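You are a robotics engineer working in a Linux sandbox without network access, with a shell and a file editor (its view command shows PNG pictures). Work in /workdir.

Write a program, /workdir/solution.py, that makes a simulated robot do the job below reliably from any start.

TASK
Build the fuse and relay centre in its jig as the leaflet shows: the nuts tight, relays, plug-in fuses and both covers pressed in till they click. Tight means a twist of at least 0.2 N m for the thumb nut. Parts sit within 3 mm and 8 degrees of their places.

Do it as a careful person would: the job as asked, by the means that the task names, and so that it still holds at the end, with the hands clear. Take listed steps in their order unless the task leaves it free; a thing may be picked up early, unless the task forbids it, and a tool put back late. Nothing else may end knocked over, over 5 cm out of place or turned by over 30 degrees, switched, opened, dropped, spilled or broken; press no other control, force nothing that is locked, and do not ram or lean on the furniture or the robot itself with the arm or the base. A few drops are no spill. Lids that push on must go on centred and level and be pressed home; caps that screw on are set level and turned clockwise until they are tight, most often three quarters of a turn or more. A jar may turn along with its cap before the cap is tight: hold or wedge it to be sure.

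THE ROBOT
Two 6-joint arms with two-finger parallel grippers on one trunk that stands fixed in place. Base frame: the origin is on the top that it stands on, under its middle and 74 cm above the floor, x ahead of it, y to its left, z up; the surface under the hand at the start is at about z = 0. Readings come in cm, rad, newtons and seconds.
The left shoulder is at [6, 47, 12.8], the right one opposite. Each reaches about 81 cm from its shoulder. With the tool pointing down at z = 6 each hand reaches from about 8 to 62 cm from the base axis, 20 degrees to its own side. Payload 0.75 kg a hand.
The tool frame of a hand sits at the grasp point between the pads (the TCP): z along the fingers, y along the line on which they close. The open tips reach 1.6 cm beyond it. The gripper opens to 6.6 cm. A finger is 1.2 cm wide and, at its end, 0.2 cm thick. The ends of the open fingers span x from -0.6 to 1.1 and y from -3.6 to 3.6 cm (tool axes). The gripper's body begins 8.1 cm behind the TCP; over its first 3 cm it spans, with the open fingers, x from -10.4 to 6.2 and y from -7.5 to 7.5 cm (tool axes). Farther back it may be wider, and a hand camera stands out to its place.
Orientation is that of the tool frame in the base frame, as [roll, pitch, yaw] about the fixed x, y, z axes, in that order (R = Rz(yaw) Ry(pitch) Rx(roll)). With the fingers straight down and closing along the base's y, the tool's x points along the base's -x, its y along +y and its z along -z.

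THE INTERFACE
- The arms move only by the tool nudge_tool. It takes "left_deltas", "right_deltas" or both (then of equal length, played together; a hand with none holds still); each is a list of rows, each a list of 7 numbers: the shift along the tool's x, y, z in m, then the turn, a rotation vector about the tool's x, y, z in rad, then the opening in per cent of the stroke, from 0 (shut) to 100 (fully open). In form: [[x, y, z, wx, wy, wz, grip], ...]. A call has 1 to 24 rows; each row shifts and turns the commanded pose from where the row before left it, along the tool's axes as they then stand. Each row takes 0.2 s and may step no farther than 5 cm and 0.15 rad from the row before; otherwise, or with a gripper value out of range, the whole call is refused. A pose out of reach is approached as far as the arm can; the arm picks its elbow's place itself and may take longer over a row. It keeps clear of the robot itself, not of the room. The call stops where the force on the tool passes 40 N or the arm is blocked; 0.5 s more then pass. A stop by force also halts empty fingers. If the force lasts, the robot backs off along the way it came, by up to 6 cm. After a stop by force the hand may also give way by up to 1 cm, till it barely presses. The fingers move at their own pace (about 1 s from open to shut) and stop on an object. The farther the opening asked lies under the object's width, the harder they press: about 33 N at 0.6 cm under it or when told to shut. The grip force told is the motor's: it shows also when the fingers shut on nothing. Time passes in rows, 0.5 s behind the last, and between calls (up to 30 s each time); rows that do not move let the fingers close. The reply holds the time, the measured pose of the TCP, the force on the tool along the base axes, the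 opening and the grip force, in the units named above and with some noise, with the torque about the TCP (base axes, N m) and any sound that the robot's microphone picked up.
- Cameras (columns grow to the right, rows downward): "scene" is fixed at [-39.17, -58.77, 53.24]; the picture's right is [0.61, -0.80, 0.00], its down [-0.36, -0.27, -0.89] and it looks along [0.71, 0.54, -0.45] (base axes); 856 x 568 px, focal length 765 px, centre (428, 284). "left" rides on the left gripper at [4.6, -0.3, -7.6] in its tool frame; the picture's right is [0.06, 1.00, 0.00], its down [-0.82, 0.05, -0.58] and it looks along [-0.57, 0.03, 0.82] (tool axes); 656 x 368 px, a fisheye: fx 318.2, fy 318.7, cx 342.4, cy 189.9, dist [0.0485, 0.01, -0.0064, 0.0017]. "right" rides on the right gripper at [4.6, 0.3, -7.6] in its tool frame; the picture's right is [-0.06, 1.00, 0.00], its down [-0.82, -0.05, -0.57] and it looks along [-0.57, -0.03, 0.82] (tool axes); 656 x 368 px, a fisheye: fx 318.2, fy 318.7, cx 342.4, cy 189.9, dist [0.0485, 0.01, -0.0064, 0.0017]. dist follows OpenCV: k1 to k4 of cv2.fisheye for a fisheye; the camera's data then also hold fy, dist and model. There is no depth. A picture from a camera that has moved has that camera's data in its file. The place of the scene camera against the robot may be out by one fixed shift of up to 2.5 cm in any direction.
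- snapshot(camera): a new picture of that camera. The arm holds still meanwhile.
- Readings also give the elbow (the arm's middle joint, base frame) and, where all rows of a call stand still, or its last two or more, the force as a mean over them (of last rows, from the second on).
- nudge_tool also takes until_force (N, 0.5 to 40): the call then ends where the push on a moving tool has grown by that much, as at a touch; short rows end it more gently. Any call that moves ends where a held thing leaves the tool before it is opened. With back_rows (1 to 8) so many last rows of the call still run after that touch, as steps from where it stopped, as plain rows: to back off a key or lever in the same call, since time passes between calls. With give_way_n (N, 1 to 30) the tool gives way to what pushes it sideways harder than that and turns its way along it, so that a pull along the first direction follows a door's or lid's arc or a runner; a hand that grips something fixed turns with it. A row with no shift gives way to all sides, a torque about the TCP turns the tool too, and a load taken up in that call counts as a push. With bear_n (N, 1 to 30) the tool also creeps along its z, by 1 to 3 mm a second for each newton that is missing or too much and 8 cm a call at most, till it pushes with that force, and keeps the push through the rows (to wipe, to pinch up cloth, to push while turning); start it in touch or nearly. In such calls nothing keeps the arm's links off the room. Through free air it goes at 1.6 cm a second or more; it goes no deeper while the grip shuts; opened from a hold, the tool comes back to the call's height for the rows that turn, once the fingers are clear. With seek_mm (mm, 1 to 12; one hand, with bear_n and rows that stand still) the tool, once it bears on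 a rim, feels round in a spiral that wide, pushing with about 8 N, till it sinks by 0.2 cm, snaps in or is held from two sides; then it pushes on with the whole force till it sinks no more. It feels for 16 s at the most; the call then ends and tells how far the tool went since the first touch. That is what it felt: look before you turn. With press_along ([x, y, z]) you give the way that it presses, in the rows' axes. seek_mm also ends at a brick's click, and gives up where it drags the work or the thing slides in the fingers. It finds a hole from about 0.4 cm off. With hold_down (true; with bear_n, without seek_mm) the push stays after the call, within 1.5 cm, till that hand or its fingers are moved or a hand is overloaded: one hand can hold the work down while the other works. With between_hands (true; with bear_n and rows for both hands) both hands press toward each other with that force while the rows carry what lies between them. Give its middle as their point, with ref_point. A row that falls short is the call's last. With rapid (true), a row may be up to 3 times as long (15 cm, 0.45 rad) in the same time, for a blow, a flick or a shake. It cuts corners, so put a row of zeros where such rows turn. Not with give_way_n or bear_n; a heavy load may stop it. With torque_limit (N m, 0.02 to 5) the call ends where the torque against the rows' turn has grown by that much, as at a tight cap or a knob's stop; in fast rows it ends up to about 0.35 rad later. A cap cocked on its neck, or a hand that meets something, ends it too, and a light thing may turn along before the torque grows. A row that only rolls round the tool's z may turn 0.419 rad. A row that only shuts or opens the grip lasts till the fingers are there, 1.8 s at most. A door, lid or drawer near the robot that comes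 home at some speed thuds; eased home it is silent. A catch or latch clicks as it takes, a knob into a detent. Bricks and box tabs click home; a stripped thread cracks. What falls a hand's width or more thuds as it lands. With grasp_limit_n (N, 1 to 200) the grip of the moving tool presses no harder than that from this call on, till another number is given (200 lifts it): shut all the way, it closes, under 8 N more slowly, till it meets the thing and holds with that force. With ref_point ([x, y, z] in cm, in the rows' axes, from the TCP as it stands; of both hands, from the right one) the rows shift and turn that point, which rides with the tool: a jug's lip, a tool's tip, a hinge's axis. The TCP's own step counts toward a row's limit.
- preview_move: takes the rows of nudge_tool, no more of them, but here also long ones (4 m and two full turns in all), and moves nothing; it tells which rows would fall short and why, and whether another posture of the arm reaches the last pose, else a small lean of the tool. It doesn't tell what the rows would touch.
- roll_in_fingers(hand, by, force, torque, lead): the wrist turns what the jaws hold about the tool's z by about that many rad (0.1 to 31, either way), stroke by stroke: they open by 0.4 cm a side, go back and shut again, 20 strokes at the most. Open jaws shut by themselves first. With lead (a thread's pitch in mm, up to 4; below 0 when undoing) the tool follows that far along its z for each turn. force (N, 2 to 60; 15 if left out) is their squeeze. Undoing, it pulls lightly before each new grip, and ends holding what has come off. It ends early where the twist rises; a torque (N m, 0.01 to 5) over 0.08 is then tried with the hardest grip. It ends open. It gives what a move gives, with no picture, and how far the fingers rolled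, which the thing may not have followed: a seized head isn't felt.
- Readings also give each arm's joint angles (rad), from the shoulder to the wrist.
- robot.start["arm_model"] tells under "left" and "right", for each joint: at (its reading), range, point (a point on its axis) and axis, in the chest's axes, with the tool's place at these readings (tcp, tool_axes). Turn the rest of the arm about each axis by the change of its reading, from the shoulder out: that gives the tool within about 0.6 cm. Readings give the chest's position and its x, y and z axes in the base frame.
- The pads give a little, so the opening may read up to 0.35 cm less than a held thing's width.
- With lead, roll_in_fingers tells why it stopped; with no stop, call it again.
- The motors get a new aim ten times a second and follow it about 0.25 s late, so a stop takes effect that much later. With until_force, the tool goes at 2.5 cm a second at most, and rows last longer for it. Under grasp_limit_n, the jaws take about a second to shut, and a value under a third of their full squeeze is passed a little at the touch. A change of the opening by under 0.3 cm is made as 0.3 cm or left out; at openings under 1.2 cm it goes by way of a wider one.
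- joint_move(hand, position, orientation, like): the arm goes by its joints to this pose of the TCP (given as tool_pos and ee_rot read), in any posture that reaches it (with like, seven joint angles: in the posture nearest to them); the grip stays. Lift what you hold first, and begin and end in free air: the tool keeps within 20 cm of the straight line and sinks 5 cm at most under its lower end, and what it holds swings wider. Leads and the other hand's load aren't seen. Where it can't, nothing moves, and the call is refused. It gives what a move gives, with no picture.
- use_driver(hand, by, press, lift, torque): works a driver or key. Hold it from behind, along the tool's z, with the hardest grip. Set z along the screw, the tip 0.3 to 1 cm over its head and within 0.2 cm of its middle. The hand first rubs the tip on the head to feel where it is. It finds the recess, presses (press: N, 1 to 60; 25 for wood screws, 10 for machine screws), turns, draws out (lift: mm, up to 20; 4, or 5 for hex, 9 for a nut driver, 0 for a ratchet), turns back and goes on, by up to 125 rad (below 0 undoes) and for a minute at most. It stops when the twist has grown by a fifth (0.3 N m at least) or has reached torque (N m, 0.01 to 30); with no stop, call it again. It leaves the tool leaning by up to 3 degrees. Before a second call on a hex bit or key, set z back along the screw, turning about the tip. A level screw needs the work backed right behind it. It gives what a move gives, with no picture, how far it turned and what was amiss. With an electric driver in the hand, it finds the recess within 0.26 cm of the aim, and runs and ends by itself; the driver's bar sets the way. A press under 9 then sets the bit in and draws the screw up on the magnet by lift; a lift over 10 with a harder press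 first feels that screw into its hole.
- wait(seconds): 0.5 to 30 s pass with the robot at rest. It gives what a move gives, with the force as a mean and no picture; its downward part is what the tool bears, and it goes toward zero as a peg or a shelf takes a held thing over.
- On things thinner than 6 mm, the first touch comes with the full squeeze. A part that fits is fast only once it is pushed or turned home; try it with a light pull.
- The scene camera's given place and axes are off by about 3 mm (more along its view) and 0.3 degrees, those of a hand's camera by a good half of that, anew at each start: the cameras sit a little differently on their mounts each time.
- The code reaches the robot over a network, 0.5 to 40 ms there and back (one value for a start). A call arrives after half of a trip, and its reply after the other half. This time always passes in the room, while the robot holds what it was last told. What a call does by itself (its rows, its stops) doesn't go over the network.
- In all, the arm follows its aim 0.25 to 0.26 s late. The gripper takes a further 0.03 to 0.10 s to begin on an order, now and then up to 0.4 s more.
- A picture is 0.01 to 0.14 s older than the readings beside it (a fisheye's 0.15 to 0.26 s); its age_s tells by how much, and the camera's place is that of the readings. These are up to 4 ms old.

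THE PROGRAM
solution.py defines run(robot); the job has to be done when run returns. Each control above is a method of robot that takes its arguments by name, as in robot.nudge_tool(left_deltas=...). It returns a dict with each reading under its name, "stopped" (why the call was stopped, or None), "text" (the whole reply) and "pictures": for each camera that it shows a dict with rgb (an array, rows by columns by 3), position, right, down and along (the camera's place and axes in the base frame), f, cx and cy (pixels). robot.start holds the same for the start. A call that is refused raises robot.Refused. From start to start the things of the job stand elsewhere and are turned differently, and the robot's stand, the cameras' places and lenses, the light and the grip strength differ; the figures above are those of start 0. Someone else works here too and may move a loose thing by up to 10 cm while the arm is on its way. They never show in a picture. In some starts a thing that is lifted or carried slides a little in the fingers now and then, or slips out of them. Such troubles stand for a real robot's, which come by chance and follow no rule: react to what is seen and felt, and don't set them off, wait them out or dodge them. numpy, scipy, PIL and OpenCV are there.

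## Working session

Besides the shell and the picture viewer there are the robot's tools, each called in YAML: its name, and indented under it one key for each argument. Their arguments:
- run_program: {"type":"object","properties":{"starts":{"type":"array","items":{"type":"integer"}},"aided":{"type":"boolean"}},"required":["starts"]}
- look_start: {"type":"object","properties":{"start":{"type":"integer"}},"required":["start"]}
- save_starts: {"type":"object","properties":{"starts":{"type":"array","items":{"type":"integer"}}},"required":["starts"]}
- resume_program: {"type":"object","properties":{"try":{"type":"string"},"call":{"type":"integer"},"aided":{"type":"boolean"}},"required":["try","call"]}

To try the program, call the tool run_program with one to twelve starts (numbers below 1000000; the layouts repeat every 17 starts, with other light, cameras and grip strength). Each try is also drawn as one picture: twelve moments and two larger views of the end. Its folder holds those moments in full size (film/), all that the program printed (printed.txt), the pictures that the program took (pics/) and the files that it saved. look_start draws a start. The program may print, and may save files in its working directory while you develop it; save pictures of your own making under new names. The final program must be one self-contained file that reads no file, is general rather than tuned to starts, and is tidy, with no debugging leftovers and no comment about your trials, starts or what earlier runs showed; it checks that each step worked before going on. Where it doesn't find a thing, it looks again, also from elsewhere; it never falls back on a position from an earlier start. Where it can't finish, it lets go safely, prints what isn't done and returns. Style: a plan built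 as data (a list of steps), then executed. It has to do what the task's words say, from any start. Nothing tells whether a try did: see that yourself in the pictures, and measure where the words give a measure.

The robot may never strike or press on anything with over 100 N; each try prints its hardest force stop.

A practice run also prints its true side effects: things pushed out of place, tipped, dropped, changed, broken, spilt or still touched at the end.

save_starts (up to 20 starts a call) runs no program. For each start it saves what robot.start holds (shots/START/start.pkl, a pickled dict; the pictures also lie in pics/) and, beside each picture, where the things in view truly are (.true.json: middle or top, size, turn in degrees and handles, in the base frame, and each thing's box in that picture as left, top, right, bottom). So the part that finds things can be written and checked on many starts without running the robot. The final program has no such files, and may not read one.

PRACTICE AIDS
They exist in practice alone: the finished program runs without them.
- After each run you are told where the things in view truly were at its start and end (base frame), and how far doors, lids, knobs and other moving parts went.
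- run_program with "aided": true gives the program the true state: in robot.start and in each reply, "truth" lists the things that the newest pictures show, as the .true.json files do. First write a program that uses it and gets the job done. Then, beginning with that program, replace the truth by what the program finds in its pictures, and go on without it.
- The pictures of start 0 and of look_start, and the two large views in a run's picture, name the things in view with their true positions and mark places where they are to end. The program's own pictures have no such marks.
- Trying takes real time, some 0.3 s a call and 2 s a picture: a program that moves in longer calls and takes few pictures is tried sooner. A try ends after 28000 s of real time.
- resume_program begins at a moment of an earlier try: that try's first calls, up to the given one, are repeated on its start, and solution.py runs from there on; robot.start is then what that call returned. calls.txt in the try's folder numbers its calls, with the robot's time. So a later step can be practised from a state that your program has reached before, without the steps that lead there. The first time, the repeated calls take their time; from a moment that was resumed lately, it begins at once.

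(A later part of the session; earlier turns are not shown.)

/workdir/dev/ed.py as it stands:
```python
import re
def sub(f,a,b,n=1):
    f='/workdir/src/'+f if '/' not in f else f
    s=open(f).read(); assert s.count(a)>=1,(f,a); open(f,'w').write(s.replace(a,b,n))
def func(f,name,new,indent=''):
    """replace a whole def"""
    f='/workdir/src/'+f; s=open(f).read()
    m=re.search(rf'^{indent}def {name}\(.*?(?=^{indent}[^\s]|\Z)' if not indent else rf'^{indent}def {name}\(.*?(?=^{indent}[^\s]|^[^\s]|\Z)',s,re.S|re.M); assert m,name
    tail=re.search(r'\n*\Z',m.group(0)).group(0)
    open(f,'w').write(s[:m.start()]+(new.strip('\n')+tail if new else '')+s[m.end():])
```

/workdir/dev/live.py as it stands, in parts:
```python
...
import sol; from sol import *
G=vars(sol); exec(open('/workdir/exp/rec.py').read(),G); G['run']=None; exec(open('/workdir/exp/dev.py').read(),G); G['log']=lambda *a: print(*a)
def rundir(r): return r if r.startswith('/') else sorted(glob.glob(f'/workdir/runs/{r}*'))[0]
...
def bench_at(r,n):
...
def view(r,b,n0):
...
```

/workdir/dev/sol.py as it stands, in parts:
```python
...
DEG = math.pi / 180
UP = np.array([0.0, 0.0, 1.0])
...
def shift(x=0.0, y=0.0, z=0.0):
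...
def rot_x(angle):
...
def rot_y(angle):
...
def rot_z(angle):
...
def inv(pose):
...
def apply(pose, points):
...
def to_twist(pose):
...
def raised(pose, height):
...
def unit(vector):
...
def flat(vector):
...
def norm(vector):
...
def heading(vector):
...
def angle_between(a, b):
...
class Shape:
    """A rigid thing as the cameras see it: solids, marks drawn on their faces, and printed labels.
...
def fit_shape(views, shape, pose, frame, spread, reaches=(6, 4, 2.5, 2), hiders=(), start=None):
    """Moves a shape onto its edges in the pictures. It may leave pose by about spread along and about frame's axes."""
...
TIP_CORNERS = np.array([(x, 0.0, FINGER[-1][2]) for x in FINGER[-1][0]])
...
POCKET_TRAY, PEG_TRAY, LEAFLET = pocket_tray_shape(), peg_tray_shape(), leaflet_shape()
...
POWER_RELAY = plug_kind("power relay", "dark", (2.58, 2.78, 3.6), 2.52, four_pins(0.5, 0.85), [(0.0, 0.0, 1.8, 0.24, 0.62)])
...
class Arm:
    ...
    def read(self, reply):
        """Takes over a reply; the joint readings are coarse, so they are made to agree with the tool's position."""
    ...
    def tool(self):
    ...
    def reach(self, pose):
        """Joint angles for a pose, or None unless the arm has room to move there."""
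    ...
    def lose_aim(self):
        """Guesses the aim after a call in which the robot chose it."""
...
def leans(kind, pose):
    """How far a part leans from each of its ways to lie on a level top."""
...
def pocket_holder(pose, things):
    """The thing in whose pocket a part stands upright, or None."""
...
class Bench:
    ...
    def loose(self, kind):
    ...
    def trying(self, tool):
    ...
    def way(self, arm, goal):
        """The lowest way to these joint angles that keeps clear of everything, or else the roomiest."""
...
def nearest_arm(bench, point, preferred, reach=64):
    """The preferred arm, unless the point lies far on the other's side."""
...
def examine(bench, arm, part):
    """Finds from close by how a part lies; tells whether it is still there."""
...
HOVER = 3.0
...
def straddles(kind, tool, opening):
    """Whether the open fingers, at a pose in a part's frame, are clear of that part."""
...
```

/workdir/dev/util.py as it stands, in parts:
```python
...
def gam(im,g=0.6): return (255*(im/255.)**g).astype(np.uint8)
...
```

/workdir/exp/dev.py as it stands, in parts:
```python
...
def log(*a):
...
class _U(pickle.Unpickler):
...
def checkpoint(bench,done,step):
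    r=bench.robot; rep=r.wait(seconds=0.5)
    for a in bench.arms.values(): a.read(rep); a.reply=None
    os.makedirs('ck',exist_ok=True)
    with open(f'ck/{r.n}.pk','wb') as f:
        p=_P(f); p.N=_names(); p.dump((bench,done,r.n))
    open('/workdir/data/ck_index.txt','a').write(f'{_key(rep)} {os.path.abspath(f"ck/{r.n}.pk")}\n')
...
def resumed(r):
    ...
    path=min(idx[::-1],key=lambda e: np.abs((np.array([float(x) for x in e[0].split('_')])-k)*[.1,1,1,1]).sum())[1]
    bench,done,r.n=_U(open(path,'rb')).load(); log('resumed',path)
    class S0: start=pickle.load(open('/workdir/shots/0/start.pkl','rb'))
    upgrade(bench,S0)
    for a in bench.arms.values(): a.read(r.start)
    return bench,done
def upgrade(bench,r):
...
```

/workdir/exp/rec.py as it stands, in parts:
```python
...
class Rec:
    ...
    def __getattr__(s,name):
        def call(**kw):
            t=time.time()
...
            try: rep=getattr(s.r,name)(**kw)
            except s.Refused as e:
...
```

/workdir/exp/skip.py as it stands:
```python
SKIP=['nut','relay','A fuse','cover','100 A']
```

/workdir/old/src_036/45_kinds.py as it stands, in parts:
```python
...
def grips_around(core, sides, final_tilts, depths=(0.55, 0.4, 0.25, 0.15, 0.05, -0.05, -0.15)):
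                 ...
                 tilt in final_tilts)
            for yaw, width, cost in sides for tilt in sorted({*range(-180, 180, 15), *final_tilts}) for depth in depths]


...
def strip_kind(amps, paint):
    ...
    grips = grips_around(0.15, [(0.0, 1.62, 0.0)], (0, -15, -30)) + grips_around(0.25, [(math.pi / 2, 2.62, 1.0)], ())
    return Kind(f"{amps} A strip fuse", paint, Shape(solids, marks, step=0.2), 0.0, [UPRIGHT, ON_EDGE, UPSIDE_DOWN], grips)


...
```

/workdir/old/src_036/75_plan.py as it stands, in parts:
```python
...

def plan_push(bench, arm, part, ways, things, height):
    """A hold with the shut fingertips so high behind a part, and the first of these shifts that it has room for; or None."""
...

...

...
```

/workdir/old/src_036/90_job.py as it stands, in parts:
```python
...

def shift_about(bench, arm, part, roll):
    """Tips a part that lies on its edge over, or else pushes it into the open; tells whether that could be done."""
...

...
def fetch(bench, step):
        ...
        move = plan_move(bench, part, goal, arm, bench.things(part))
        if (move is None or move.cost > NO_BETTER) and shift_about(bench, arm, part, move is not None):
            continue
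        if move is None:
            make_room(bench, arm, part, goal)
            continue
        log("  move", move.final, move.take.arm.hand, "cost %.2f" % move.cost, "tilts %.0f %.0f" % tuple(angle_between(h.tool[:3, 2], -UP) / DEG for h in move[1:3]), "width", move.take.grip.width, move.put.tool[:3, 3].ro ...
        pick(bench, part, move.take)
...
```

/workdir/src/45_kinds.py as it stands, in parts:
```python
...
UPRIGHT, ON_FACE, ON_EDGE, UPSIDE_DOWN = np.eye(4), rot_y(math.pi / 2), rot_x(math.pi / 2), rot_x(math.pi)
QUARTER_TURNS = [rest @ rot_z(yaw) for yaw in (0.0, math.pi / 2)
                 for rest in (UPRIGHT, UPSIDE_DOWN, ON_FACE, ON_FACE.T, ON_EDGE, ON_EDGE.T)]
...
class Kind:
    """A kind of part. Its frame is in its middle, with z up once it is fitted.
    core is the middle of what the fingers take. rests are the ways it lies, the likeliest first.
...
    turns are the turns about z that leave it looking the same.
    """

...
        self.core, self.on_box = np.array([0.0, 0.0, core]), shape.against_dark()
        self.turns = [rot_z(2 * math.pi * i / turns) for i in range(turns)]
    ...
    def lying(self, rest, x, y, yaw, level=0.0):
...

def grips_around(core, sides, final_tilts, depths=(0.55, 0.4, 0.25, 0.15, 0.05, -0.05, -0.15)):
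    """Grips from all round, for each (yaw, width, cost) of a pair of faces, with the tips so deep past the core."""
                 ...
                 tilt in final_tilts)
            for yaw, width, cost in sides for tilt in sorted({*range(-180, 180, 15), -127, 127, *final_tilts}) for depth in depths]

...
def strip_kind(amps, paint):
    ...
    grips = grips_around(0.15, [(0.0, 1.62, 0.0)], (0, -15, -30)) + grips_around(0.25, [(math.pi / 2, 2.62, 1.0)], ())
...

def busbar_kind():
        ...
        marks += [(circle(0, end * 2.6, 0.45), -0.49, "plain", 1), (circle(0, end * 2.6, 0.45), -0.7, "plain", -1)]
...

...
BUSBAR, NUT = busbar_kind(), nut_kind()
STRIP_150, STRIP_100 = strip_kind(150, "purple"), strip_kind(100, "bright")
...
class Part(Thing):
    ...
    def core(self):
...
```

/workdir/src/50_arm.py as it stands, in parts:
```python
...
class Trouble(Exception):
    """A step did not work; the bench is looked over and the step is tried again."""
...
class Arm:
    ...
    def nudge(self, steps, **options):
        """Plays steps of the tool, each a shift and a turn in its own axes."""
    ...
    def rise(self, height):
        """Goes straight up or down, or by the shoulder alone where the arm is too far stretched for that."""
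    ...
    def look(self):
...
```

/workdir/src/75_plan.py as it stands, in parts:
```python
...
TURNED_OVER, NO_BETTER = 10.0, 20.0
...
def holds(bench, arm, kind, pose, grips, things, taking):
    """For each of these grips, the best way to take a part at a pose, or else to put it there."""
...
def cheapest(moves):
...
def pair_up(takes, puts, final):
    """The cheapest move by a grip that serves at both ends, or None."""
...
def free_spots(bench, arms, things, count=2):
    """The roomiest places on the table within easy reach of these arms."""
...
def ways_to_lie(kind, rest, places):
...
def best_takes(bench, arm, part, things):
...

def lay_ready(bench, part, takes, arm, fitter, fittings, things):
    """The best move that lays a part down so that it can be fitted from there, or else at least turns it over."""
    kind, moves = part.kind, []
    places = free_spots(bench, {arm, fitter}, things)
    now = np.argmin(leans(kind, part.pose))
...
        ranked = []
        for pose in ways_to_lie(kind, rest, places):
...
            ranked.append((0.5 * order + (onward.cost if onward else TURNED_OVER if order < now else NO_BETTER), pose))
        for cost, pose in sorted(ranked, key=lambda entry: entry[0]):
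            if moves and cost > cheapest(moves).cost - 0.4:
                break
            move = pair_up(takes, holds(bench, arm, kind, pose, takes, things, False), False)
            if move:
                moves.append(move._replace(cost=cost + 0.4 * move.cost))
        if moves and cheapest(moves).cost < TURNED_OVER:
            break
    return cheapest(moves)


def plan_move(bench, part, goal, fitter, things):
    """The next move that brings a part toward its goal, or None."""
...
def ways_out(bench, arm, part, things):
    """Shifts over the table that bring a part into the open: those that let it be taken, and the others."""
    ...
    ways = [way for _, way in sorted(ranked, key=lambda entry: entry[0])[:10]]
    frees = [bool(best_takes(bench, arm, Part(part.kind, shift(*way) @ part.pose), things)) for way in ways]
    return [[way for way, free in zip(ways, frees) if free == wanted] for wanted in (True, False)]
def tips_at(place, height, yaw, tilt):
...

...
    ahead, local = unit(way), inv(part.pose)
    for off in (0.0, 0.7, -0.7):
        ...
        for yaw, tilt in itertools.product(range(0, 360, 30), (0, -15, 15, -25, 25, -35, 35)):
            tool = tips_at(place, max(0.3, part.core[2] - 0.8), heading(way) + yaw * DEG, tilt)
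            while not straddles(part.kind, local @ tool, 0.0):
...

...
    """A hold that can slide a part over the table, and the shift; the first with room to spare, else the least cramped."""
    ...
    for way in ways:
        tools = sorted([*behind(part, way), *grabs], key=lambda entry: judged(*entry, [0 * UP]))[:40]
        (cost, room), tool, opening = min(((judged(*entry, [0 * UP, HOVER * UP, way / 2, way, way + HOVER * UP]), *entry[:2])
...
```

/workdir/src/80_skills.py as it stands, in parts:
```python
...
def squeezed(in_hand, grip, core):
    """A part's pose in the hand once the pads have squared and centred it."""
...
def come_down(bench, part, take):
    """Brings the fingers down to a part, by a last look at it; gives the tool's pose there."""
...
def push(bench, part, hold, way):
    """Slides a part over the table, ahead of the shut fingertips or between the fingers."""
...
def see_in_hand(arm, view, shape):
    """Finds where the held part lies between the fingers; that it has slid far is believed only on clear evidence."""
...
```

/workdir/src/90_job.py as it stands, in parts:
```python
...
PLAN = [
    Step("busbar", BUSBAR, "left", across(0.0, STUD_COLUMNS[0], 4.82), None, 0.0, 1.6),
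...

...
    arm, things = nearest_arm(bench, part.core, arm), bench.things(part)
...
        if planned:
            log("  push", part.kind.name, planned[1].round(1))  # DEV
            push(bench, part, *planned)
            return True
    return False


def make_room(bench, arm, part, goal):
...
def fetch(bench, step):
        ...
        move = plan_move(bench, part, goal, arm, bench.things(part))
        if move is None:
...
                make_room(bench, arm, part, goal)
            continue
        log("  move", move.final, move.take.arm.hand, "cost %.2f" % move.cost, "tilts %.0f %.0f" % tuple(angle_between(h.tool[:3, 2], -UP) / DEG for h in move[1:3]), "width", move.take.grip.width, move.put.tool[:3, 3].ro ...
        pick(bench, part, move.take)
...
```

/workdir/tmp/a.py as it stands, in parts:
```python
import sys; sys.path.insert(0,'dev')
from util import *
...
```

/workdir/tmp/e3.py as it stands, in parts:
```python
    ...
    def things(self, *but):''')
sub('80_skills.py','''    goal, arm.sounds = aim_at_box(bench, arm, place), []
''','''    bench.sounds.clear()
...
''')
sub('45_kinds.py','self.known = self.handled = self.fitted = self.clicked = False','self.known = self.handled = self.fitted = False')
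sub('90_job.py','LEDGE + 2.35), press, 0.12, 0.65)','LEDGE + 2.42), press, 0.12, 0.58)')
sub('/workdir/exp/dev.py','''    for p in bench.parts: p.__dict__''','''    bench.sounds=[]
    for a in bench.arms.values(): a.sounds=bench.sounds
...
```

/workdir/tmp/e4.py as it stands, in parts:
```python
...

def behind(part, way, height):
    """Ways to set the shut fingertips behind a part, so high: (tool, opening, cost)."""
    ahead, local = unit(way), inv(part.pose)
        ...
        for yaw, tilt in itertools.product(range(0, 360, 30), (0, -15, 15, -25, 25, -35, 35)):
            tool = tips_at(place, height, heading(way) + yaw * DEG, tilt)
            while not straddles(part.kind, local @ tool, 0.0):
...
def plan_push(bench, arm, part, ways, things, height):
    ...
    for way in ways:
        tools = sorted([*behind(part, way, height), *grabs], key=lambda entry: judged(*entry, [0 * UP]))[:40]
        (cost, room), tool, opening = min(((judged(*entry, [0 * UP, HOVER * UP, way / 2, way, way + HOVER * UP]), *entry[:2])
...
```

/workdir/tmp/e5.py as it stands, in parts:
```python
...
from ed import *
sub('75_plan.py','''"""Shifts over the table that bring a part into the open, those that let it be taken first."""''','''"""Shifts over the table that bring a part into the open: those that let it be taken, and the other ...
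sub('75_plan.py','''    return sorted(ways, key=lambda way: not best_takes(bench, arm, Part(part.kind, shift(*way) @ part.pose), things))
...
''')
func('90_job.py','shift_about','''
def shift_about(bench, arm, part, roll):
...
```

```bash
cd /workdir; python3 - <<'E'
import sys; sys.path.insert(0,'dev')
from ed import *
sub('45_kinds.py','''    turns are the turns about z that leave it looking the same.
    """

    def __init__(self, name, paint, shape, core, rests, grips, turns=2):
        self.name, self.paint, self.shape, self.rests, self.grips = name, paint, shape, rests, grips
''','''    tumbles are the ways to hold it on the table from which it falls upright when it is let go.
    turns are the turns about z that leave it looking the same.
    """

    def __init__(self, name, paint, shape, core, rests, grips, tumbles=(), turns=2):
        self.name, self.paint, self.shape, self.rests, self.grips, self.tumbles = name, paint, shape, rests, grips, tumbles
''')
sub('45_kinds.py','''    return Kind(f"{amps} A strip fuse", paint, Shape(solids, marks, step=0.2), 0.0, [UPRIGHT, ON_EDGE, UPSIDE_DOWN], grips)''',
'''    rests, tumbles = [UPRIGHT, ON_EDGE, UPSIDE_DOWN], [rot_x(20 * DEG), rot_y(72 * DEG)]
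    return Kind(f"{amps} A strip fuse", paint, Shape(solids, marks, step=0.2), 0.0, rests, grips, tumbles)''')
sub('45_kinds.py','''    grips = grips_around(0.3, [(0.0, 1.78, 0.0)], (0, -15, -30))
    return Kind("busbar", "copper", Shape(solids, marks, step=0.2), 0.0, [UPRIGHT, ON_FACE, UPSIDE_DOWN], grips)''',
'''    grips = grips_around(0.3, [(0.0, 1.78, 0.0)], (0, -15, -30)) + grips_around(0.1, [(math.pi / 2, 1.58, 1.0)], (), (0.55, 0.3, 0.1))
    rests, tumbles = [UPRIGHT, ON_FACE, UPSIDE_DOWN], [rot_y(25 * DEG), rot_x(72 * DEG)]
    return Kind("busbar", "copper", Shape(solids, marks, step=0.2), 0.0, rests, grips, tumbles)''')
sub('45_kinds.py','for tilt in sorted({*range(-180, 180, 15), *final_tilts})','for tilt in sorted({*range(-180, 180, 15), -127, 127, *final_tilts})')
func('75_plan.py','lay_ready','''
def lay_ready(bench, part, takes, arm, fitter, fittings, things):
    """The best move that lays a part down so that it can be fitted from there, or else at least turns it over."""
    kind, moves = part.kind, []
    places = free_spots(bench, {arm, fitter}, things)
    now = np.argmin(leans(kind, part.pose))
    choices = [(order, rest, fittings) for order, rest in enumerate(kind.rests)] + [(0, tumble, {}) for tumble in kind.tumbles]
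    for order, rest, onward_holds in choices:
        ranked = []
        for pose in ways_to_lie(kind, rest, places):
            onward = pair_up(holds(bench, fitter, kind, pose, onward_holds, things, True), fittings, True)
            ranked.append((0.5 * order + (onward.cost if onward else TURNED_OVER if order < now else NO_BETTER), pose))
        for cost, pose in sorted(ranked, key=lambda entry: entry[0]):
            if moves and cost > cheapest(moves).cost - 0.4:
                break
            move = pair_up(takes, holds(bench, arm, kind, pose, takes, things, False), False)
            if move:
                moves.append(move._replace(cost=cost + 0.4 * move.cost))
        if moves and cheapest(moves).cost < TURNED_OVER:
            break
    return cheapest(moves)
''')
sub('75_plan.py','ahead, local = unit(flat(way)), inv(part.pose)','ahead, local = unit(way), inv(part.pose)')
sub('75_plan.py','*([] if way[2] else grabs)]','*grabs]')
sub('75_plan.py','def behind(part, way, height):\n    """Ways to set the shut fingertips behind a part, so high: (tool, opening, cost)."""','def behind(part, way):\n    """Ways to set the shut fingertips behind a part: (tool, opening, cost)."""')
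sub('75_plan.py','tips_at(place, height, heading(way)','tips_at(place, max(0.3, part.core[2] - 0.8), heading(way)')
sub('75_plan.py','def plan_push(bench, arm, part, ways, things, height):','def plan_push(bench, arm, part, ways, things):')
sub('75_plan.py','*behind(part, way, height)','*behind(part, way)')
sub('80_skills.py','shift(*flat(way)) @ part.pose','shift(*way) @ part.pose')
func('90_job.py','shift_about','''
def slide_out(bench, arm, part):
    """Slides a part that the fingers cannot get at into the open; tells whether that was done."""
    arm, things = nearest_arm(bench, part.core, arm), bench.things(part)
    for ways in [] if best_takes(bench, arm, part, things) else ways_out(bench, arm, part, things):
        planned = plan_push(bench, arm, part, ways, things)
        if planned:
            log("  push", part.kind.name, planned[1].round(1))  # DEV
            push(bench, part, *planned)
            return True
    return False
''')
sub('90_job.py','''        if (move is None or move.cost > NO_BETTER) and shift_about(bench, arm, part, move is not None):
            continue
        if move is None:
            make_room(bench, arm, part, goal)
            continue
''','''        if move is None:
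            if not slide_out(bench, arm, part):
                make_room(bench, arm, part, goal)
            continue
''')
sub('/workdir/exp/rec.py','''            t=time.time()
''','''            t=time.time()
            if s.n>globals().get('LIMIT',10**9): raise SystemExit('limit')
''')
E
python3 dev/build.py exp/rec.py exp/dev.py exp/skip.py
cat > tmp/w4.py <<'E'
import sys,time; sys.path.insert(0,'dev')
from live import *
b=bench_at('036_start13',120); a=b.arms['left']
tl=lambda h: round(angle_between(h.tool[:3,2],-UP)/DEG)
for k,step,rots in ((STRIP_150,1,[rot_x(t*DEG) for t in (80,90,98,105,175,185)]),(BUSBAR,0,[rot_y(t*DEG) for t in (85,97)]+[rot_x(t*DEG) for t in (180,158)])):
  p=b.loose(k)[0]; th=b.things(p); goal=b.box.pose@PLAN[step].place
  for xy,yaw in (((13.5,13.5),172),((46,46),40)):
    o=[]
    for r in rots:
      p.pose=k.lying(r,*xy,yaw*DEG); t0=time.time(); m=plan_move(b,p,goal,a,th)
      o.append(m and '%.1f w%.1f %d/%d z%.2f %ds'%(m.cost,m.take.grip.width,tl(m.take),tl(m.put),m.put.pose[2,2],time.time()-t0))
    print(k.name,xy,o)
E
export OMP_NUM_THREADS=1 OPENBLAS_NUM_THREADS=1; timeout 500 python3 tmp/w4.py
```

```text
2411 lines
150 A strip fuse (13.5, 13.5) ['1.5 w2.6 50/30 z1.00 0s', '11.4 w2.6 45/25 z0.94 0s', '11.4 w2.6 53/25 z0.94 0s', '11.5 w2.6 45/40 z0.94 0s', '21.6 w1.6 16/15 z-1.00 1s', '21.7 w1.6 16/15 z-1.00 1s']
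150 A strip fuse (46, 46) ['1.0 w2.6 35/45 z1.00 1s', '10.9 w2.6 45/25 z0.94 1s', '11.0 w2.6 38/40 z0.94 1s', '11.1 w2.6 45/40 z0.94 0s', '21.2 w1.6 5/0 z-1.00 0s', '21.2 w1.6 5/0 z-1.00 0s']
busbar (13.5, 13.5) ['1.3 w1.8 40/45 z1.00 1s', '10.9 w1.8 22/50 z0.91 1s', '21.6 w1.6 15/15 z-1.00 1s', '21.6 w1.6 22/0 z-1.00 1s']
busbar (46, 46) [None, None, None, None]
```

```bash
cd /workdir; python3 - <<'E'
import sys; sys.path.insert(0,'dev')
from ed import *
sub('45_kinds.py','sorted({*range(-180, 180, 15), -127, 127, *final_tilts})','sorted({*tilts, *final_tilts})')
sub('45_kinds.py','depths=(0.55, 0.4, 0.25, 0.15, 0.05, -0.05, -0.15)):','depths=(0.55, 0.4, 0.25, 0.15, 0.05, -0.05, -0.15), tilts=range(-180, 180, 15)):')
sub('45_kinds.py','''    rests, tumbles = [UPRIGHT, ON_EDGE, UPSIDE_DOWN]''','''    grips += grips_around(-0.2, [(0.0, 1.62, 1.0)], (), (0.3, 0.1), FROM_BELOW)
    rests, tumbles = [UPRIGHT, ON_EDGE, UPSIDE_DOWN]''')
sub('45_kinds.py','grips_around(0.1, [(math.pi / 2, 1.58, 1.0)], (), (0.55, 0.3, 0.1))','grips_around(-0.2, [(math.pi / 2, 1.58, 1.0)], (), (0.6, 0.3), FROM_BELOW)')
sub('45_kinds.py','''QUARTER_TURNS =''','''# Tilts of the fingers, in degrees, by which a flat part that lies upside down is turned end over end.
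FROM_BELOW = (-128, -122, 122, 128)
QUARTER_TURNS =''')
E
python3 dev/build.py exp/rec.py exp/dev.py exp/skip.py
sed -i 's/    print(k.name,xy,o)/    print(k.name,xy,o)\n  b.parts.remove(p)/' tmp/w4.py
export OMP_NUM_THREADS=1 OPENBLAS_NUM_THREADS=1; timeout 500 python3 tmp/w4.py
```

```text
2414 lines
150 A strip fuse (13.5, 13.5) ['1.5 w2.6 50/30 z1.00 0s', '11.4 w2.6 45/25 z0.94 0s', '11.4 w2.6 53/25 z0.94 0s', '11.5 w2.6 45/40 z0.94 0s', '21.6 w1.6 16/15 z-1.00 1s', '21.7 w1.6 16/15 z-1.00 1s']
150 A strip fuse (46, 46) ['1.0 w2.6 35/45 z1.00 1s', '10.9 w2.6 45/25 z0.94 1s', '11.0 w2.6 38/40 z0.94 1s', '11.1 w2.6 45/40 z0.94 0s', '21.2 w1.6 5/0 z-1.00 0s', '21.2 w1.6 5/0 z-1.00 0s']
busbar (13.5, 13.5) ['1.3 w1.8 40/45 z1.00 0s', '10.9 w1.8 22/50 z0.91 1s', '22.4 w1.6 52/52 z-1.00 0s', None]
busbar (46, 46) ['1.7 w1.8 55/30 z1.00 0s', '10.4 w1.8 37/35 z0.91 0s', '22.1 w1.6 52/52 z-1.00 0s', '10.7 w1.6 36/50 z0.31 1s']
```

```bash
cd /workdir; cat > tmp/w5.py <<'E'
import sys,time; sys.path.insert(0,'dev')
from live import *
b=bench_at('036_start13',120); a=b.arms['left']
for k,r in((STRIP_150,rot_x(math.pi)),(BUSBAR,rot_x(math.pi))):
  p=b.loose(k)[0]; th=b.things(p)
  G=[g for g in k.grips if abs(abs(math.degrees(math.acos(-g.pose[2,2])))-125)<4]
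  p.pose=k.lying(r,46,46,40*DEG)
  T=holds(b,a,k,p.pose,G,th,True); print(k.name,len(G),'takes',len(T),len(best_takes(b,a,p,th)),[g in best_takes(b,a,p,th) for g in T])
  for g in G[:4]:
    tool=p.pose@g.pose; print('  tipz %.2f'%apply(tool,TIP_CORNERS)[:,2].min(),[straddles(k,g.pose,g.width+pl) for pl in (0.6,0.8,1.6)], a.reach(tool) is not None)
  n=collections.Counter() if 0 else Counter()
  for pose in ways_to_lie(k,k.tumbles[1],free_spots(b,[a],th)):
    for g in holds(b,a,k,pose,G,th,False): n[G.index(g)]+=1
  print('  puts',n,[G.index(g) for g in T])
  b.parts.remove(p)
E
export OMP_NUM_THREADS=1 OPENBLAS_NUM_THREADS=1; timeout 500 python3 tmp/w5.py
```

```text
150 A strip fuse 8 takes 2 31 [True, True]
  tipz 0.27 [np.True_, np.True_, np.True_] True
  tipz 0.39 [np.True_, np.True_, np.True_] True
  tipz 0.26 [np.True_, np.True_, np.True_] True
  tipz 0.36 [np.True_, np.True_, np.True_] True
  puts Counter({4: 14, 5: 14, 6: 12, 7: 12, 2: 11, 3: 11}) [0, 1]
busbar 8 takes 1 1 [True]
  tipz 0.04 [np.True_, np.True_, np.True_] True
  tipz 0.23 [np.True_, np.True_, np.True_] True
  tipz 0.06 [np.True_, np.True_, np.True_] True
  tipz 0.22 [np.True_, np.True_, np.True_] True
  puts Counter({4: 13, 5: 13, 6: 11, 7: 11, 2: 8, 3: 8}) [1]
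```

```bash
cd /workdir; sed -i 's/FROM_BELOW = (-128, -122, 122, 128)/FROM_BELOW = (-127, -123)/; s/rot_y(72 \* DEG)/rot_y(75 * DEG)/; s/rot_x(72 \* DEG)/rot_x(75 * DEG)/; s/(0.6, 0.3), FROM_BELOW/(0.5, 0.25), FROM_BELOW/' src/45_kinds.py; python3 dev/build.py exp/rec.py exp/dev.py exp/skip.py
export OMP_NUM_THREADS=1 OPENBLAS_NUM_THREADS=1; timeout 500 python3 tmp/w4.py; awk '$1>=219 && $1<=226' runs/038_start13/calls.txt | cut -c1-100 | head; head -3 runs/038_start13/calls.txt | cut -c1-100
```

```text
2414 lines
150 A strip fuse (13.5, 13.5) ['1.5 w2.6 50/30 z1.00 0s', '11.4 w2.6 45/25 z0.94 0s', '11.4 w2.6 53/25 z0.94 0s', '11.5 w2.6 45/40 z0.94 0s', '11.1 w1.6 53/52 z0.26 1s', '11.2 w1.6 53/52 z0.26 1s']
150 A strip fuse (46, 46) ['1.0 w2.6 35/45 z1.00 1s', '10.9 w2.6 45/25 z0.94 0s', '11.0 w2.6 38/40 z0.94 1s', '11.1 w2.6 45/40 z0.94 0s', '10.9 w1.6 53/52 z0.26 0s', '11.0 w1.6 53/52 z0.26 0s']
busbar (13.5, 13.5) ['1.3 w1.8 40/45 z1.00 0s', '10.9 w1.8 22/50 z0.91 1s', None, None]
busbar (46, 46) ['1.7 w1.8 55/30 z1.00 0s', '10.4 w1.8 37/35 z0.91 0s', '10.9 w1.6 53/52 z0.26 0s', '10.7 w1.6 35/48 z0.26 1s']
219 301.6 s nudge_tool
220 302.3 s nudge_tool
221 303.1 s nudge_tool
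222 304.2 s nudge_tool
223 305.6 s nudge_tool
224 306.6 s wait
225 306.6 s snapshot
226 308.8 s nudge_tool
1 0.8 s joint_move
2 2.4 s nudge_tool
3 3.1 s nudge_tool
```

```bash
cd /workdir; python3 - <<'E'
import sys; sys.path.insert(0,'dev')
from ed import *
sub('/workdir/exp/dev.py',"    bench,done,r.n=_U(","    path=globals().get('CK',path)\n    bench,done,r.n=_U(")
sub('/workdir/exp/dev.py',"    for a in bench.arms.values(): a.read(r.start)\n","    for a in bench.arms.values():\n        a.read(r.start)\n        if 'CK' in globals(): a.lose_aim()\n")
E
cat > exp/fix.py <<'E'
CK='/workdir/runs/036_start13/ck/152.pk'; LIMIT=330
E
python3 dev/build.py exp/rec.py exp/dev.py exp/skip.py exp/fix.py
```

```text
2420 lines
```

resume_program:
  try: "038_start13"
  call: 223
  aided: true

```text
start 13: the program ran to its end; ended at 459 s after 123 calls; force stops 0; side effects: none; picture: runs/039_start13/film.png
truly, at the start (base frame, cm): copper busbar middle [19.1, 6.0, 0.7], turned 76.0 degrees; strip fuse middle [13.2, 13.4, 0.9], turned 172.0 degrees; strip fuse middle [60.1, 22.6, 0.7], turned 81.0 degrees; power relay middle [23.3, -38.0, 2.7], turned 0.0 degrees; power relay middle [26.8, -50.2, 1.3], turned 26.0 degrees; micro relay middle [14.6, -14.6, 0.8], turned -91.0 degrees; micro relay middle [8.2, -22.4, 0.8], turned 179.0 degrees; plug-in fuse middle [29.1, -56.1, 0.5], turned 77.0 degrees; plug-in fuse middle [13.3, -35.8, 0.5], turned -163.0 degrees; plug-in fuse middle [39.7, -7.3, 0.7], turned -12.0 degrees; plug-in fuse middle [41.6, -20.0, 0.5], turned 76.0 degrees; plug-in fuse middle [38.0, -26.3, 0.5], turned -119.0 degrees; plug-in fuse middle [30.6, -27.8, 0.5], turned 114.0 degrees; thumb nut middle [37.5, 16.0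, 1.1], turned -9.0 degrees; thumb nut middle [42.6, 5.3, 1.1], turned -179.0 degrees; thumb nut middle [11.8, -7.3, 1.1], turned -119.0 degrees
truly, at the end (base frame, cm): copper busbar middle [30.4, 4.1, 4.7], turned 90.0 degrees; strip fuse middle [33.0, 1.6, 4.6], turned -92.0 degrees; strip fuse middle [60.1, 22.6, 0.7], turned 81.0 degrees; power relay middle [23.3, -38.0, 2.7], turned 0.0 degrees; power relay middle [26.8, -50.2, 1.3], turned 26.0 degrees; micro relay middle [14.6, -14.6, 0.8], turned -91.0 degrees; micro relay middle [8.2, -22.4, 0.8], turned 179.0 degrees; plug-in fuse middle [29.1, -56.1, 0.5], turned 77.0 degrees; plug-in fuse middle [13.3, -35.8, 0.5], turned -163.0 degrees; plug-in fuse middle [39.7, -7.3, 0.7], turned -12.0 degrees; plug-in fuse middle [41.6, -20.0, 0.5], turned 76.0 degrees; plug-in fuse middle [38.0, -26.3, 0.5], turned -119.0 degrees; plug-in fuse middle [30.6, -27.8, 0.5], turned 114.0 degrees; thumb nut middle [37.5, 16.0, 1.1], turned -9.0 degrees; thumb nut middle [42.6, 5.3, 1.1], turned -179.0 degrees; thumb nut middle [11.8, -7.3, 1.1], turned -119.0 degrees
END troubles 0 t=459 calls=275 cpu=13 real=137
```

```bash
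cd /workdir; grep -E "examine|push|move |way |measure|TROU|stock|lies|in hand" runs/039_start13/log.txt | cut -c1-130 | head -24
```

```text
 160   examine 150 A strip fuse 2 [12.01 14.24  6.3 ] up [-0.14  0.11 -0.99] score 0.04 doubt 0.97 odd 3.25
 163   examine 150 A strip fuse 3 [11.58 13.46  5.69] up [-0.54  0.19 -0.82] score 0.06 doubt 0.99 odd 2.89
 166   examine 150 A strip fuse 4 [10.83 13.96  5.65] up [-0.55 -0.12  0.83] score 0.05 doubt 1.00 odd 2.89
 175   stock 150 A strip fuse [11.4  7.6  0.8] merit 0.86 score 0.60
 181   examine 150 A strip fuse 2 [11.71  7.47  0.61] up [-0.01 -0.   -1.  ] score 0.59 doubt 0.72 odd 0.00
 184   examine 150 A strip fuse 3 [11.69  7.47  0.66] up [-0.   -0.01 -1.  ] score 0.58 doubt 0.66 odd 0.00
 184   move False left cost 10.97 tilts 53 52 width 1.62 [46.7 47.2  3.9]
 198    in hand 0.42 seen 31 [-0.027  0.004 -0.025  0.    -0.025  0.001]
 202    in hand 0.41 seen 35 [0.067 0.01  0.495 0.001 0.019 0.   ]
 211    lies 0.00
 217   examine 150 A strip fuse 2 [45.35 45.73  3.43] up [-0.07 -0.36  0.93] score 0.05 doubt 1.00 odd 2.72
 229   stock 150 A strip fuse [48.2 48.3  0.9] merit 0.75 score 0.65
 235   examine 150 A strip fuse 2 [48.35 48.45  0.76] up [0.   0.03 1.  ] score 0.66 doubt 0.69 odd 0.00
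 235   move True left cost 0.22 tilts 2 0 width 1.62 [33.4  1.2  5.8]
 248    in hand 0.46 seen 83 [-0.1    0.038  0.113 -0.    -0.024 -0.002]
 251    in hand 0.72 seen 81 [ 0.063  0.027  0.186 -0.001  0.026 -0.002]
 258    in hand 0.71 seen 81 [ 0.06   0.022  0.178 -0.001  0.029 -0.001]
 269    measure 150 A strip fuse [-0.03 -0.02  0.09] angle 1.9 score 0.69 seen 87
```

```bash
cd /workdir
python3 - <<'E'
import sys; sys.path.insert(0,'dev')
from ed import *
func('50_arm.py','set_grip','''
    def set_grip(self, opening, **options):
        self.grip = opening
        self.nudge([np.zeros(6)], **options)
''','    ')
func('80_skills.py','pick','''
def draw_out(arm, tray, squeeze):
    """Draws the lightly held part out of a tray's pocket, so that it slips from the fingers before the tray comes along."""
    try:
        arm.rise(1.0)
        log("   drawn", arm.opening, arm.force)  # DEV
        arm.rise(0.8)
        log("   drawn", arm.opening, arm.force)  # DEV
    finally:
        arm.set_grip(squeeze, grasp_limit_n=200)


def pick(bench, part, take):
    """Takes a part and lifts it."""
    arm, squeeze = take.arm, max(0.0, take.grip.width - 1.0)
    with bench.trying(take.tool):
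        come_down(bench, part, take)
        tray = pocket_holder(part.pose, bench.fixtures)
        arm.set_grip(0.0, grasp_limit_n=LIGHT) if tray else arm.set_grip(squeeze)
        log("   shut", arm.opening, take.grip.width)  # DEV
        if not -0.45 < arm.opening - take.grip.width < 0.3:
            arm.set_grip(take.opening)
            raise Trouble("the fingers missed it")
        arm.held, arm.hold, part.handled = part, take, True
        arm.in_hand = arm.as_taken = squeezed(inv(arm.tool) @ part.pose, take.grip, part.kind.core)
        if tray:
            draw_out(arm, tray, squeeze)
        arm.rise(HOVER)
        if not see_in_hand(arm, arm.look(), part.shape):
            raise Trouble("it does not lie in the fingers as planned")
''')
E
cat > exp/fix.py <<'E'
LIMIT=260; LIGHT=3
_carry=carry_out
def carry_out(bench,step):
    arm=bench.arms['right']; part=min(bench.loose(POWER_RELAY),key=lambda p: norm(p.core[:2]-(23.3,-38)))
    examine(bench,arm,part); goal=raised(bench.box.pose@step.place,step.travel)
    move=plan_move(bench,part,goal,arm,bench.things(part)); log('tray',pocket_holder(part.pose,bench.fixtures) is not None)
    pick(bench,part,move.take); raise SystemExit
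E
echo "SKIP=['busbar','strip','nut']" > exp/skip.py; python3 dev/build.py exp/rec.py exp/dev.py exp/skip.py exp/fix.py
```

```text
2440 lines
```

run_program:
  starts: [13]
  aided: true

```text
start 13: the program ran to its end; ended at 210 s after 134 calls; force stops 0; side effects: fc relay1 is still touched; picture: runs/040_start13/film.png
truly, at the start (base frame, cm): copper busbar middle [19.1, 6.0, 0.7], turned 76.0 degrees; strip fuse middle [13.2, 13.4, 0.9], turned 172.0 degrees; strip fuse middle [60.1, 22.6, 0.7], turned 81.0 degrees; power relay middle [23.3, -38.0, 2.7], turned 0.0 degrees; power relay middle [26.8, -50.2, 1.3], turned 26.0 degrees; micro relay middle [14.6, -14.6, 0.8], turned -91.0 degrees; micro relay middle [8.2, -22.4, 0.8], turned 179.0 degrees; plug-in fuse middle [29.1, -56.1, 0.5], turned 77.0 degrees; plug-in fuse middle [13.3, -35.8, 0.5], turned -163.0 degrees; plug-in fuse middle [39.7, -7.3, 0.7], turned -12.0 degrees; plug-in fuse middle [41.6, -20.0, 0.5], turned 76.0 degrees; plug-in fuse middle [38.0, -26.3, 0.5], turned -119.0 degrees; plug-in fuse middle [30.6, -27.8, 0.5], turned 114.0 degrees; thumb nut middle [37.5, 16.0, 1.1], turned -9.0 degrees; thumb nut middle [42.6, 5.3, 1.1], turned -179.0 degrees; thumb nut middle [11.8, -7.3, 1.1], turned -119.0 degrees
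truly, at the end (base frame, cm): copper busbar middle [19.1, 6.0, 0.7], turned 76.0 degrees; strip fuse middle [13.2, 13.4, 0.9], turned 172.0 degrees; strip fuse middle [60.1, 22.6, 0.7], turned 81.0 degrees; power relay middle [23.3, -38.0, 7.5], turned 0.0 degrees; power relay middle [26.8, -50.2, 1.3], turned 26.0 degrees; micro relay middle [14.6, -14.6, 0.8], turned -91.0 degrees; micro relay middle [8.2, -22.4, 0.8], turned 179.0 degrees; plug-in fuse middle [29.1, -56.1, 0.5], turned 77.0 degrees; plug-in fuse middle [13.3, -35.8, 0.5], turned -163.0 degrees; plug-in fuse middle [39.7, -7.3, 0.7], turned -12.0 degrees; plug-in fuse middle [41.6, -20.0, 0.5], turned 76.0 degrees; plug-in fuse middle [38.0, -26.3, 0.5], turned -119.0 degrees; plug-in fuse middle [30.6, -27.8, 0.5], turned 114.0 degrees; thumb nut middle [37.5, 16.0, 1.1], turned -9.0 degrees; thumb nut middle [42.6, 5.3, 1.1], turned -179.0 degrees; thumb nut middle [11.8, -7.3, 1.1], turned -119.0 degrees
END troubles 0 t=210 calls=134 cpu=28 real=171
```

```bash
cd /workdir; R=$(ls -d runs/* | tail -1); echo $R; grep -v stock $R/log.txt | cut -c1-130 | head -14; python3 dev/tr.py $(basename $R) 124 140 power | cut -c1-170 | head -14
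```

```text
runs/040_start13
 110 CKPT power relay, far row t=176 cpu=26 real=144
 118   examine power relay 2 [ 23.27 -37.94   3.2 ] up [ 0.06 -0.02  1.  ] score 0.81 doubt 0.66 odd 0.00
 118 tray True
 121    last look 0.77 (was 0.81) seen 61 [-0.09 -0.03 -0.01]
 127    at grip [-0.02  0.01 -0.03] [-0.3  0.   4. ]
 128    shut 2.77 2.78
 129    drawn 2.79 [  2.2   1.6 -10.1]
 130    drawn 2.77 [  3.4   0.2 -10. ]
 134    in hand 0.73 seen 44 [-0.067 -0.003  0.195 -0.    -0.05  -0.   ]
124 nudge 1 [ 24.   -38.03   6.04] [-1.2  1.   3.8] 4.4 ('power', [23.3, -38.0, 2.7], 0.0, 2) 
125 nudge 1 [ 23.92 -38.18   5.41] [-0.6  1.   3.8] 4.4 ('power', [23.3, -38.0, 2.7], 0.0, 2) 
126 nudge 1 [ 23.91 -38.14   5.  ] [1.3 0.  3.8] 4.4 ('power', [23.3, -38.0, 2.7], 0.0, 2) 
127 nudge 1 [ 23.9  -38.12   4.6 ] [-0.3  0.   4. ] 4.4 ('power', [23.3, -38.0, 2.7], 0.0, 2) 
128 nudge 1 [ 23.83 -38.09   4.5 ] [1.3 1.6 2.4] 2.77 ('power', [23.3, -38.0, 2.7], 0.0, 2) 
129 nudge 1 [ 23.82 -38.16   5.44] [  2.2   1.6 -10.1] 2.79 ('power', [23.3, -38.1, 3.6], 0.0, 1) 
130 nudge 1 [ 23.86 -38.15   6.2 ] [  3.4   0.2 -10. ] 2.77 ('power', [23.3, -38.0, 4.3], 0.0, 3) 
131 nudge 1 [ 23.86 -38.15   6.28] [ 3.1 -0.5 -9.6] 2.68 ('power', [23.3, -38.0, 4.3], 0.0, 3) 
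132 nudge 3 [ 23.88 -38.22   9.44] [  2.6   0.7 -10.3] 2.68 ('power', [23.3, -38.0, 7.5], 0.0, 3) 
133 wait 0 [ 23.91 -38.22   9.5 ] [ 1.9 -0.2 -9. ] 2.68 ('power', [23.3, -38.0, 7.5], 0.0, 3) 
```

```bash
cd /workdir; python3 - <<'E'
import cv2,glob,sys; sys.path.insert(0,'dev')
from util import *
f=sorted(glob.glob('runs/040_start13/im/*.png'))[-4:]
I=[gam(cv2.imread(x),0.6)[::-1,::-1].copy() for x in f]
c=[cv2.resize(I[1][190:310,170:330],(480,360),interpolation=cv2.INTER_CUBIC),cv2.resize(I[2][190:310,230:390],(480,360),interpolation=cv2.INTER_CUBIC),cv2.resize(I[3][100:368,130:487],(480,360))]
cv2.imwrite('tmp/m.png',np.hstack(c)); print(f)
E
```

```text
['runs/040_start13/im/0115_right.png', 'runs/040_start13/im/0118_right.png', 'runs/040_start13/im/0121_right.png', 'runs/040_start13/im/0134_right.png']
```

View /workdir/tmp/m.png

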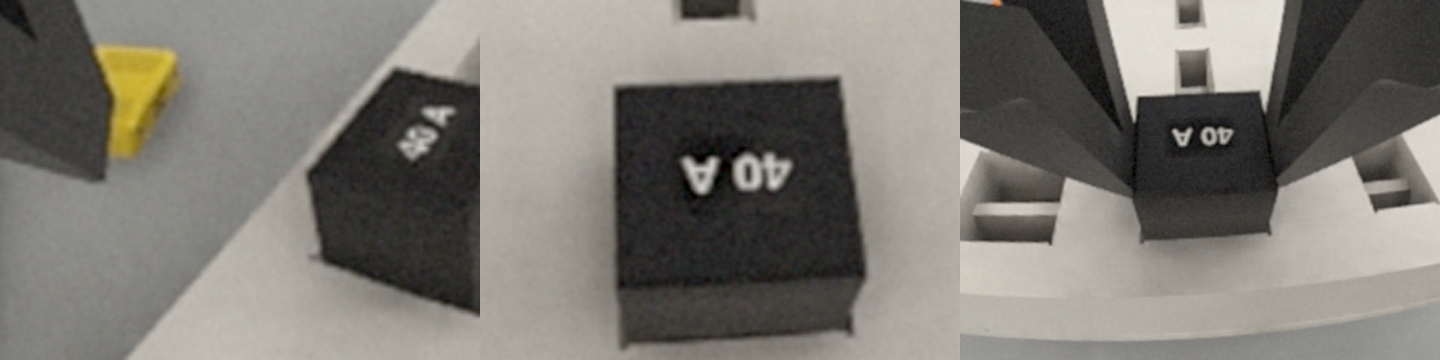

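```bash
cd /workdir; cat > exp/fix.py <<'E'
LIMIT=300; LIGHT=3
def tr(arm,what):
    t=min([t for t in arm.reply['truth'] if 'centre' in t],key=lambda t:norm(np.array(t['centre'])-arm.tool[:3,3]))
    log('  X',what,arm.tool[:3,3].round(2),arm.force,arm.torque,arm.opening,t['centre'],t['yaw'],t['tilt'],arm.sounds[-1:]); arm.sounds.clear()
def carry_out(bench,step):
    arm=bench.arms['right']; part=min(bench.loose(POWER_RELAY),key=lambda p: norm(p.core[:2]-(23.3,-38)))
    examine(bench,arm,part); goal=raised(bench.box.pose@step.place,step.travel)
    move=plan_move(bench,part,goal,arm,bench.things(part)); tray=pocket_holder(part.pose,bench.fixtures)
    log('  X tray',tray.pose[:3,3],heading(tray.pose[:,0])/DEG,to_twist(inv(tray.pose)@part.pose))
    come_down(bench,part,move.take); arm.set_grip(1.7); tr(arm,'shut')
    arm.rise(1.2); tr(arm,'up')
    base=arm.tool; c=shift(*(part.core+0.2*UP))
    for name,turn in (('y+',rot_y(.1)),('y-',rot_y(-.1)),('x+',rot_x(.1)),('x-',rot_x(-.1)),('z+',rot_z(.1)),('z-',rot_z(-.1)),('y++',rot_y(.25)),('y--',rot_y(-.25))):
        arm.move(c@turn@inv(c)@base,free=False); tr(arm,name)
    arm.move(base,free=False); arm.rise(1.0); tr(arm,'end'); arm.look()
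    raise SystemExit
E
python3 dev/build.py exp/rec.py exp/dev.py exp/skip.py exp/fix.py
```

```text
2449 lines
```

resume_program:
  try: "040_start13"
  call: 110
  aided: true

```text
start 13: the program ran to its end; ended at 217 s after 32 calls; force stops 0; side effects: fc relay1 is still touched; picture: runs/041_start13/film.png
truly, at the start (base frame, cm): copper busbar middle [19.1, 6.0, 0.7], turned 76.0 degrees; strip fuse middle [13.2, 13.4, 0.9], turned 172.0 degrees; strip fuse middle [60.1, 22.6, 0.7], turned 81.0 degrees; power relay middle [23.3, -38.0, 2.7], turned 0.0 degrees; power relay middle [26.8, -50.2, 1.3], turned 26.0 degrees; micro relay middle [14.6, -14.6, 0.8], turned -91.0 degrees; micro relay middle [8.2, -22.4, 0.8], turned 179.0 degrees; plug-in fuse middle [29.1, -56.1, 0.5], turned 77.0 degrees; plug-in fuse middle [13.3, -35.8, 0.5], turned -163.0 degrees; plug-in fuse middle [39.7, -7.3, 0.7], turned -12.0 degrees; plug-in fuse middle [41.6, -20.0, 0.5], turned 76.0 degrees; plug-in fuse middle [38.0, -26.3, 0.5], turned -119.0 degrees; plug-in fuse middle [30.6, -27.8, 0.5], turned 114.0 degrees; thumb nut middle [37.5, 16.0, 1.1], turned -9.0 degrees; thumb nut middle [42.6, 5.3, 1.1], turned -179.0 degrees; thumb nut middle [11.8, -7.3, 1.1], turned -119.0 degrees
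truly, at the end (base frame, cm): copper busbar middle [19.1, 6.0, 0.7], turned 76.0 degrees; strip fuse middle [13.2, 13.4, 0.9], turned 172.0 degrees; strip fuse middle [60.1, 22.6, 0.7], turned 81.0 degrees; power relay middle [23.0, -38.3, 4.8], turned 0.0 degrees; power relay middle [26.8, -50.2, 1.3], turned 26.0 degrees; micro relay middle [14.6, -14.6, 0.8], turned -91.0 degrees; micro relay middle [8.2, -22.4, 0.8], turned 179.0 degrees; plug-in fuse middle [29.1, -56.1, 0.5], turned 77.0 degrees; plug-in fuse middle [13.3, -35.8, 0.5], turned -163.0 degrees; plug-in fuse middle [39.7, -7.3, 0.7], turned -12.0 degrees; plug-in fuse middle [41.6, -20.0, 0.5], turned 76.0 degrees; plug-in fuse middle [38.0, -26.3, 0.5], turned -119.0 degrees; plug-in fuse middle [30.6, -27.8, 0.5], turned 114.0 degrees; thumb nut middle [37.5, 16.0, 1.1], turned -9.0 degrees; thumb nut middle [42.6, 5.3, 1.1], turned -179.0 degrees; thumb nut middle [11.8, -7.3, 1.1], turned -119.0 degrees
END troubles 0 t=217 calls=142 cpu=2 real=33
```

```bash
cd /workdir; R=$(ls -d runs/* | tail -1); grep " X " $R/log.txt | cut -c1-170 | head -14
```

```text
 119   X tray [ 30.932 -38.004   0.25 ] -0.7020605786062497 [-7.609 -0.087  2.507 -0.04  -0.058 -0.005]
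 129   X shut [ 23.4  -37.98   4.39] [0.4 0.1 2.6] [ 0.08 -0.02 -0.03] 2.71 [23.3, -38.1, 2.7] 0.0 2 []
 130   X up [ 23.25 -38.05   5.37] [  2.7  -0.5 -10.5] [ 0.03 -0.04  0.07] 2.71 [23.1, -38.1, 3.7] 0.0 1 []
 131   X y+ [ 23.43 -37.99   5.37] [-2.3 -1.1 -5.3] [ 0.11 -0.48  0.03] 2.71 [23.2, -38.1, 3.7] 0.0 3 []
 132   X y- [ 22.89 -38.18   5.33] [ 5.3  3.7 -4.3] [-0.04  0.12 -0.09] 2.71 [23.0, -38.2, 3.6] 0.0 7 []
 133   X x+ [ 23.24 -38.3    5.46] [-3.7 -1.5 -3.2] [ 0.06 -0.19  0.03] 2.71 [23.2, -38.2, 3.8] 0.0 6 []
 134   X x- [ 23.35 -37.96   5.48] [-2.9 -3.5 -1.1] [ 0.16 -0.13  0.05] 2.71 [23.3, -38.2, 3.8] 0.0 6 []
 135   X z+ [ 23.25 -38.1    5.41] [ 4.   3.7 -0.3] [-0.16  0.12  0.  ] 2.71 [23.2, -38.2, 3.7] 6.0 2 []
 136   X z- [ 23.26 -38.05   5.45] [-2.5 -0.8 -2.2] [ 0.02 -0.12  0.05] 2.71 [23.1, -38.1, 3.8] -6.0 2 []
 137   X y++ [ 23.77 -38.05   5.38] [-4.7 -2.1 -0.5] [ 0.05 -0.22  0.04] 2.71 [23.2, -38.2, 3.8] 0.0 12 []
 138   X y-- [ 22.94 -38.12   5.35] [3.2 1.7 3.9] [-0.15  0.21 -0.08] 2.71 [23.3, -38.2, 3.7] 0.0 16 []
 140   X end [ 23.12 -38.19   6.47] [ 0.2  1.  -5.1] [ 0.06 -0.21  0.05] 2.71 [23.0, -38.3, 4.8] 0.0 2 []
```

```bash
cd /workdir; cat > tmp/w6.py <<'E'
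import sys,time; sys.path.insert(0,'dev')
from live import *
import live
for r,ck,ns in (('040_start13',110,(121,134)),('036_start13',776,(786,796)),('041_start13',110,(122,142))):
    b=bench_at('040_start13' if ck==110 else r,ck); tray=[t for t in b.fixtures if t.shape is POCKET_TRAY][0]
    for n in ns:
        v=view(r,b,n); f=fit_shape([v],tray.shape,tray.pose,tray.pose,(0.3,0.3,0.1,0.005,0.005,0.03),(9,5,3,2))
        print(r,v.n,'score %.2f seen %.0f'%(f.score,f.seen),to_twist(inv(tray.pose)@f.pose).round(2))
E
export OMP_NUM_THREADS=1 OPENBLAS_NUM_THREADS=1; timeout 500 python3 tmp/w6.py
```

```text
040_start13 121 score 0.76 seen 257 [ 0.01  0.    0.13 -0.   -0.   -0.  ]
040_start13 134 score 0.26 seen 193 [ 0.13  0.01 -0.29 -0.    0.01  0.  ]
036_start13 786 score 0.75 seen 257 [ 0.01 -0.02  0.04 -0.   -0.   -0.  ]
036_start13 796 score 0.31 seen 186 [ 0.13 -0.06 -0.11 -0.    0.   -0.  ]
041_start13 122 score 0.76 seen 260 [ 0.02 -0.    0.14 -0.   -0.   -0.  ]
041_start13 142 score 0.52 seen 174 [-0.04 -0.22  0.04  0.    0.01  0.01]
```

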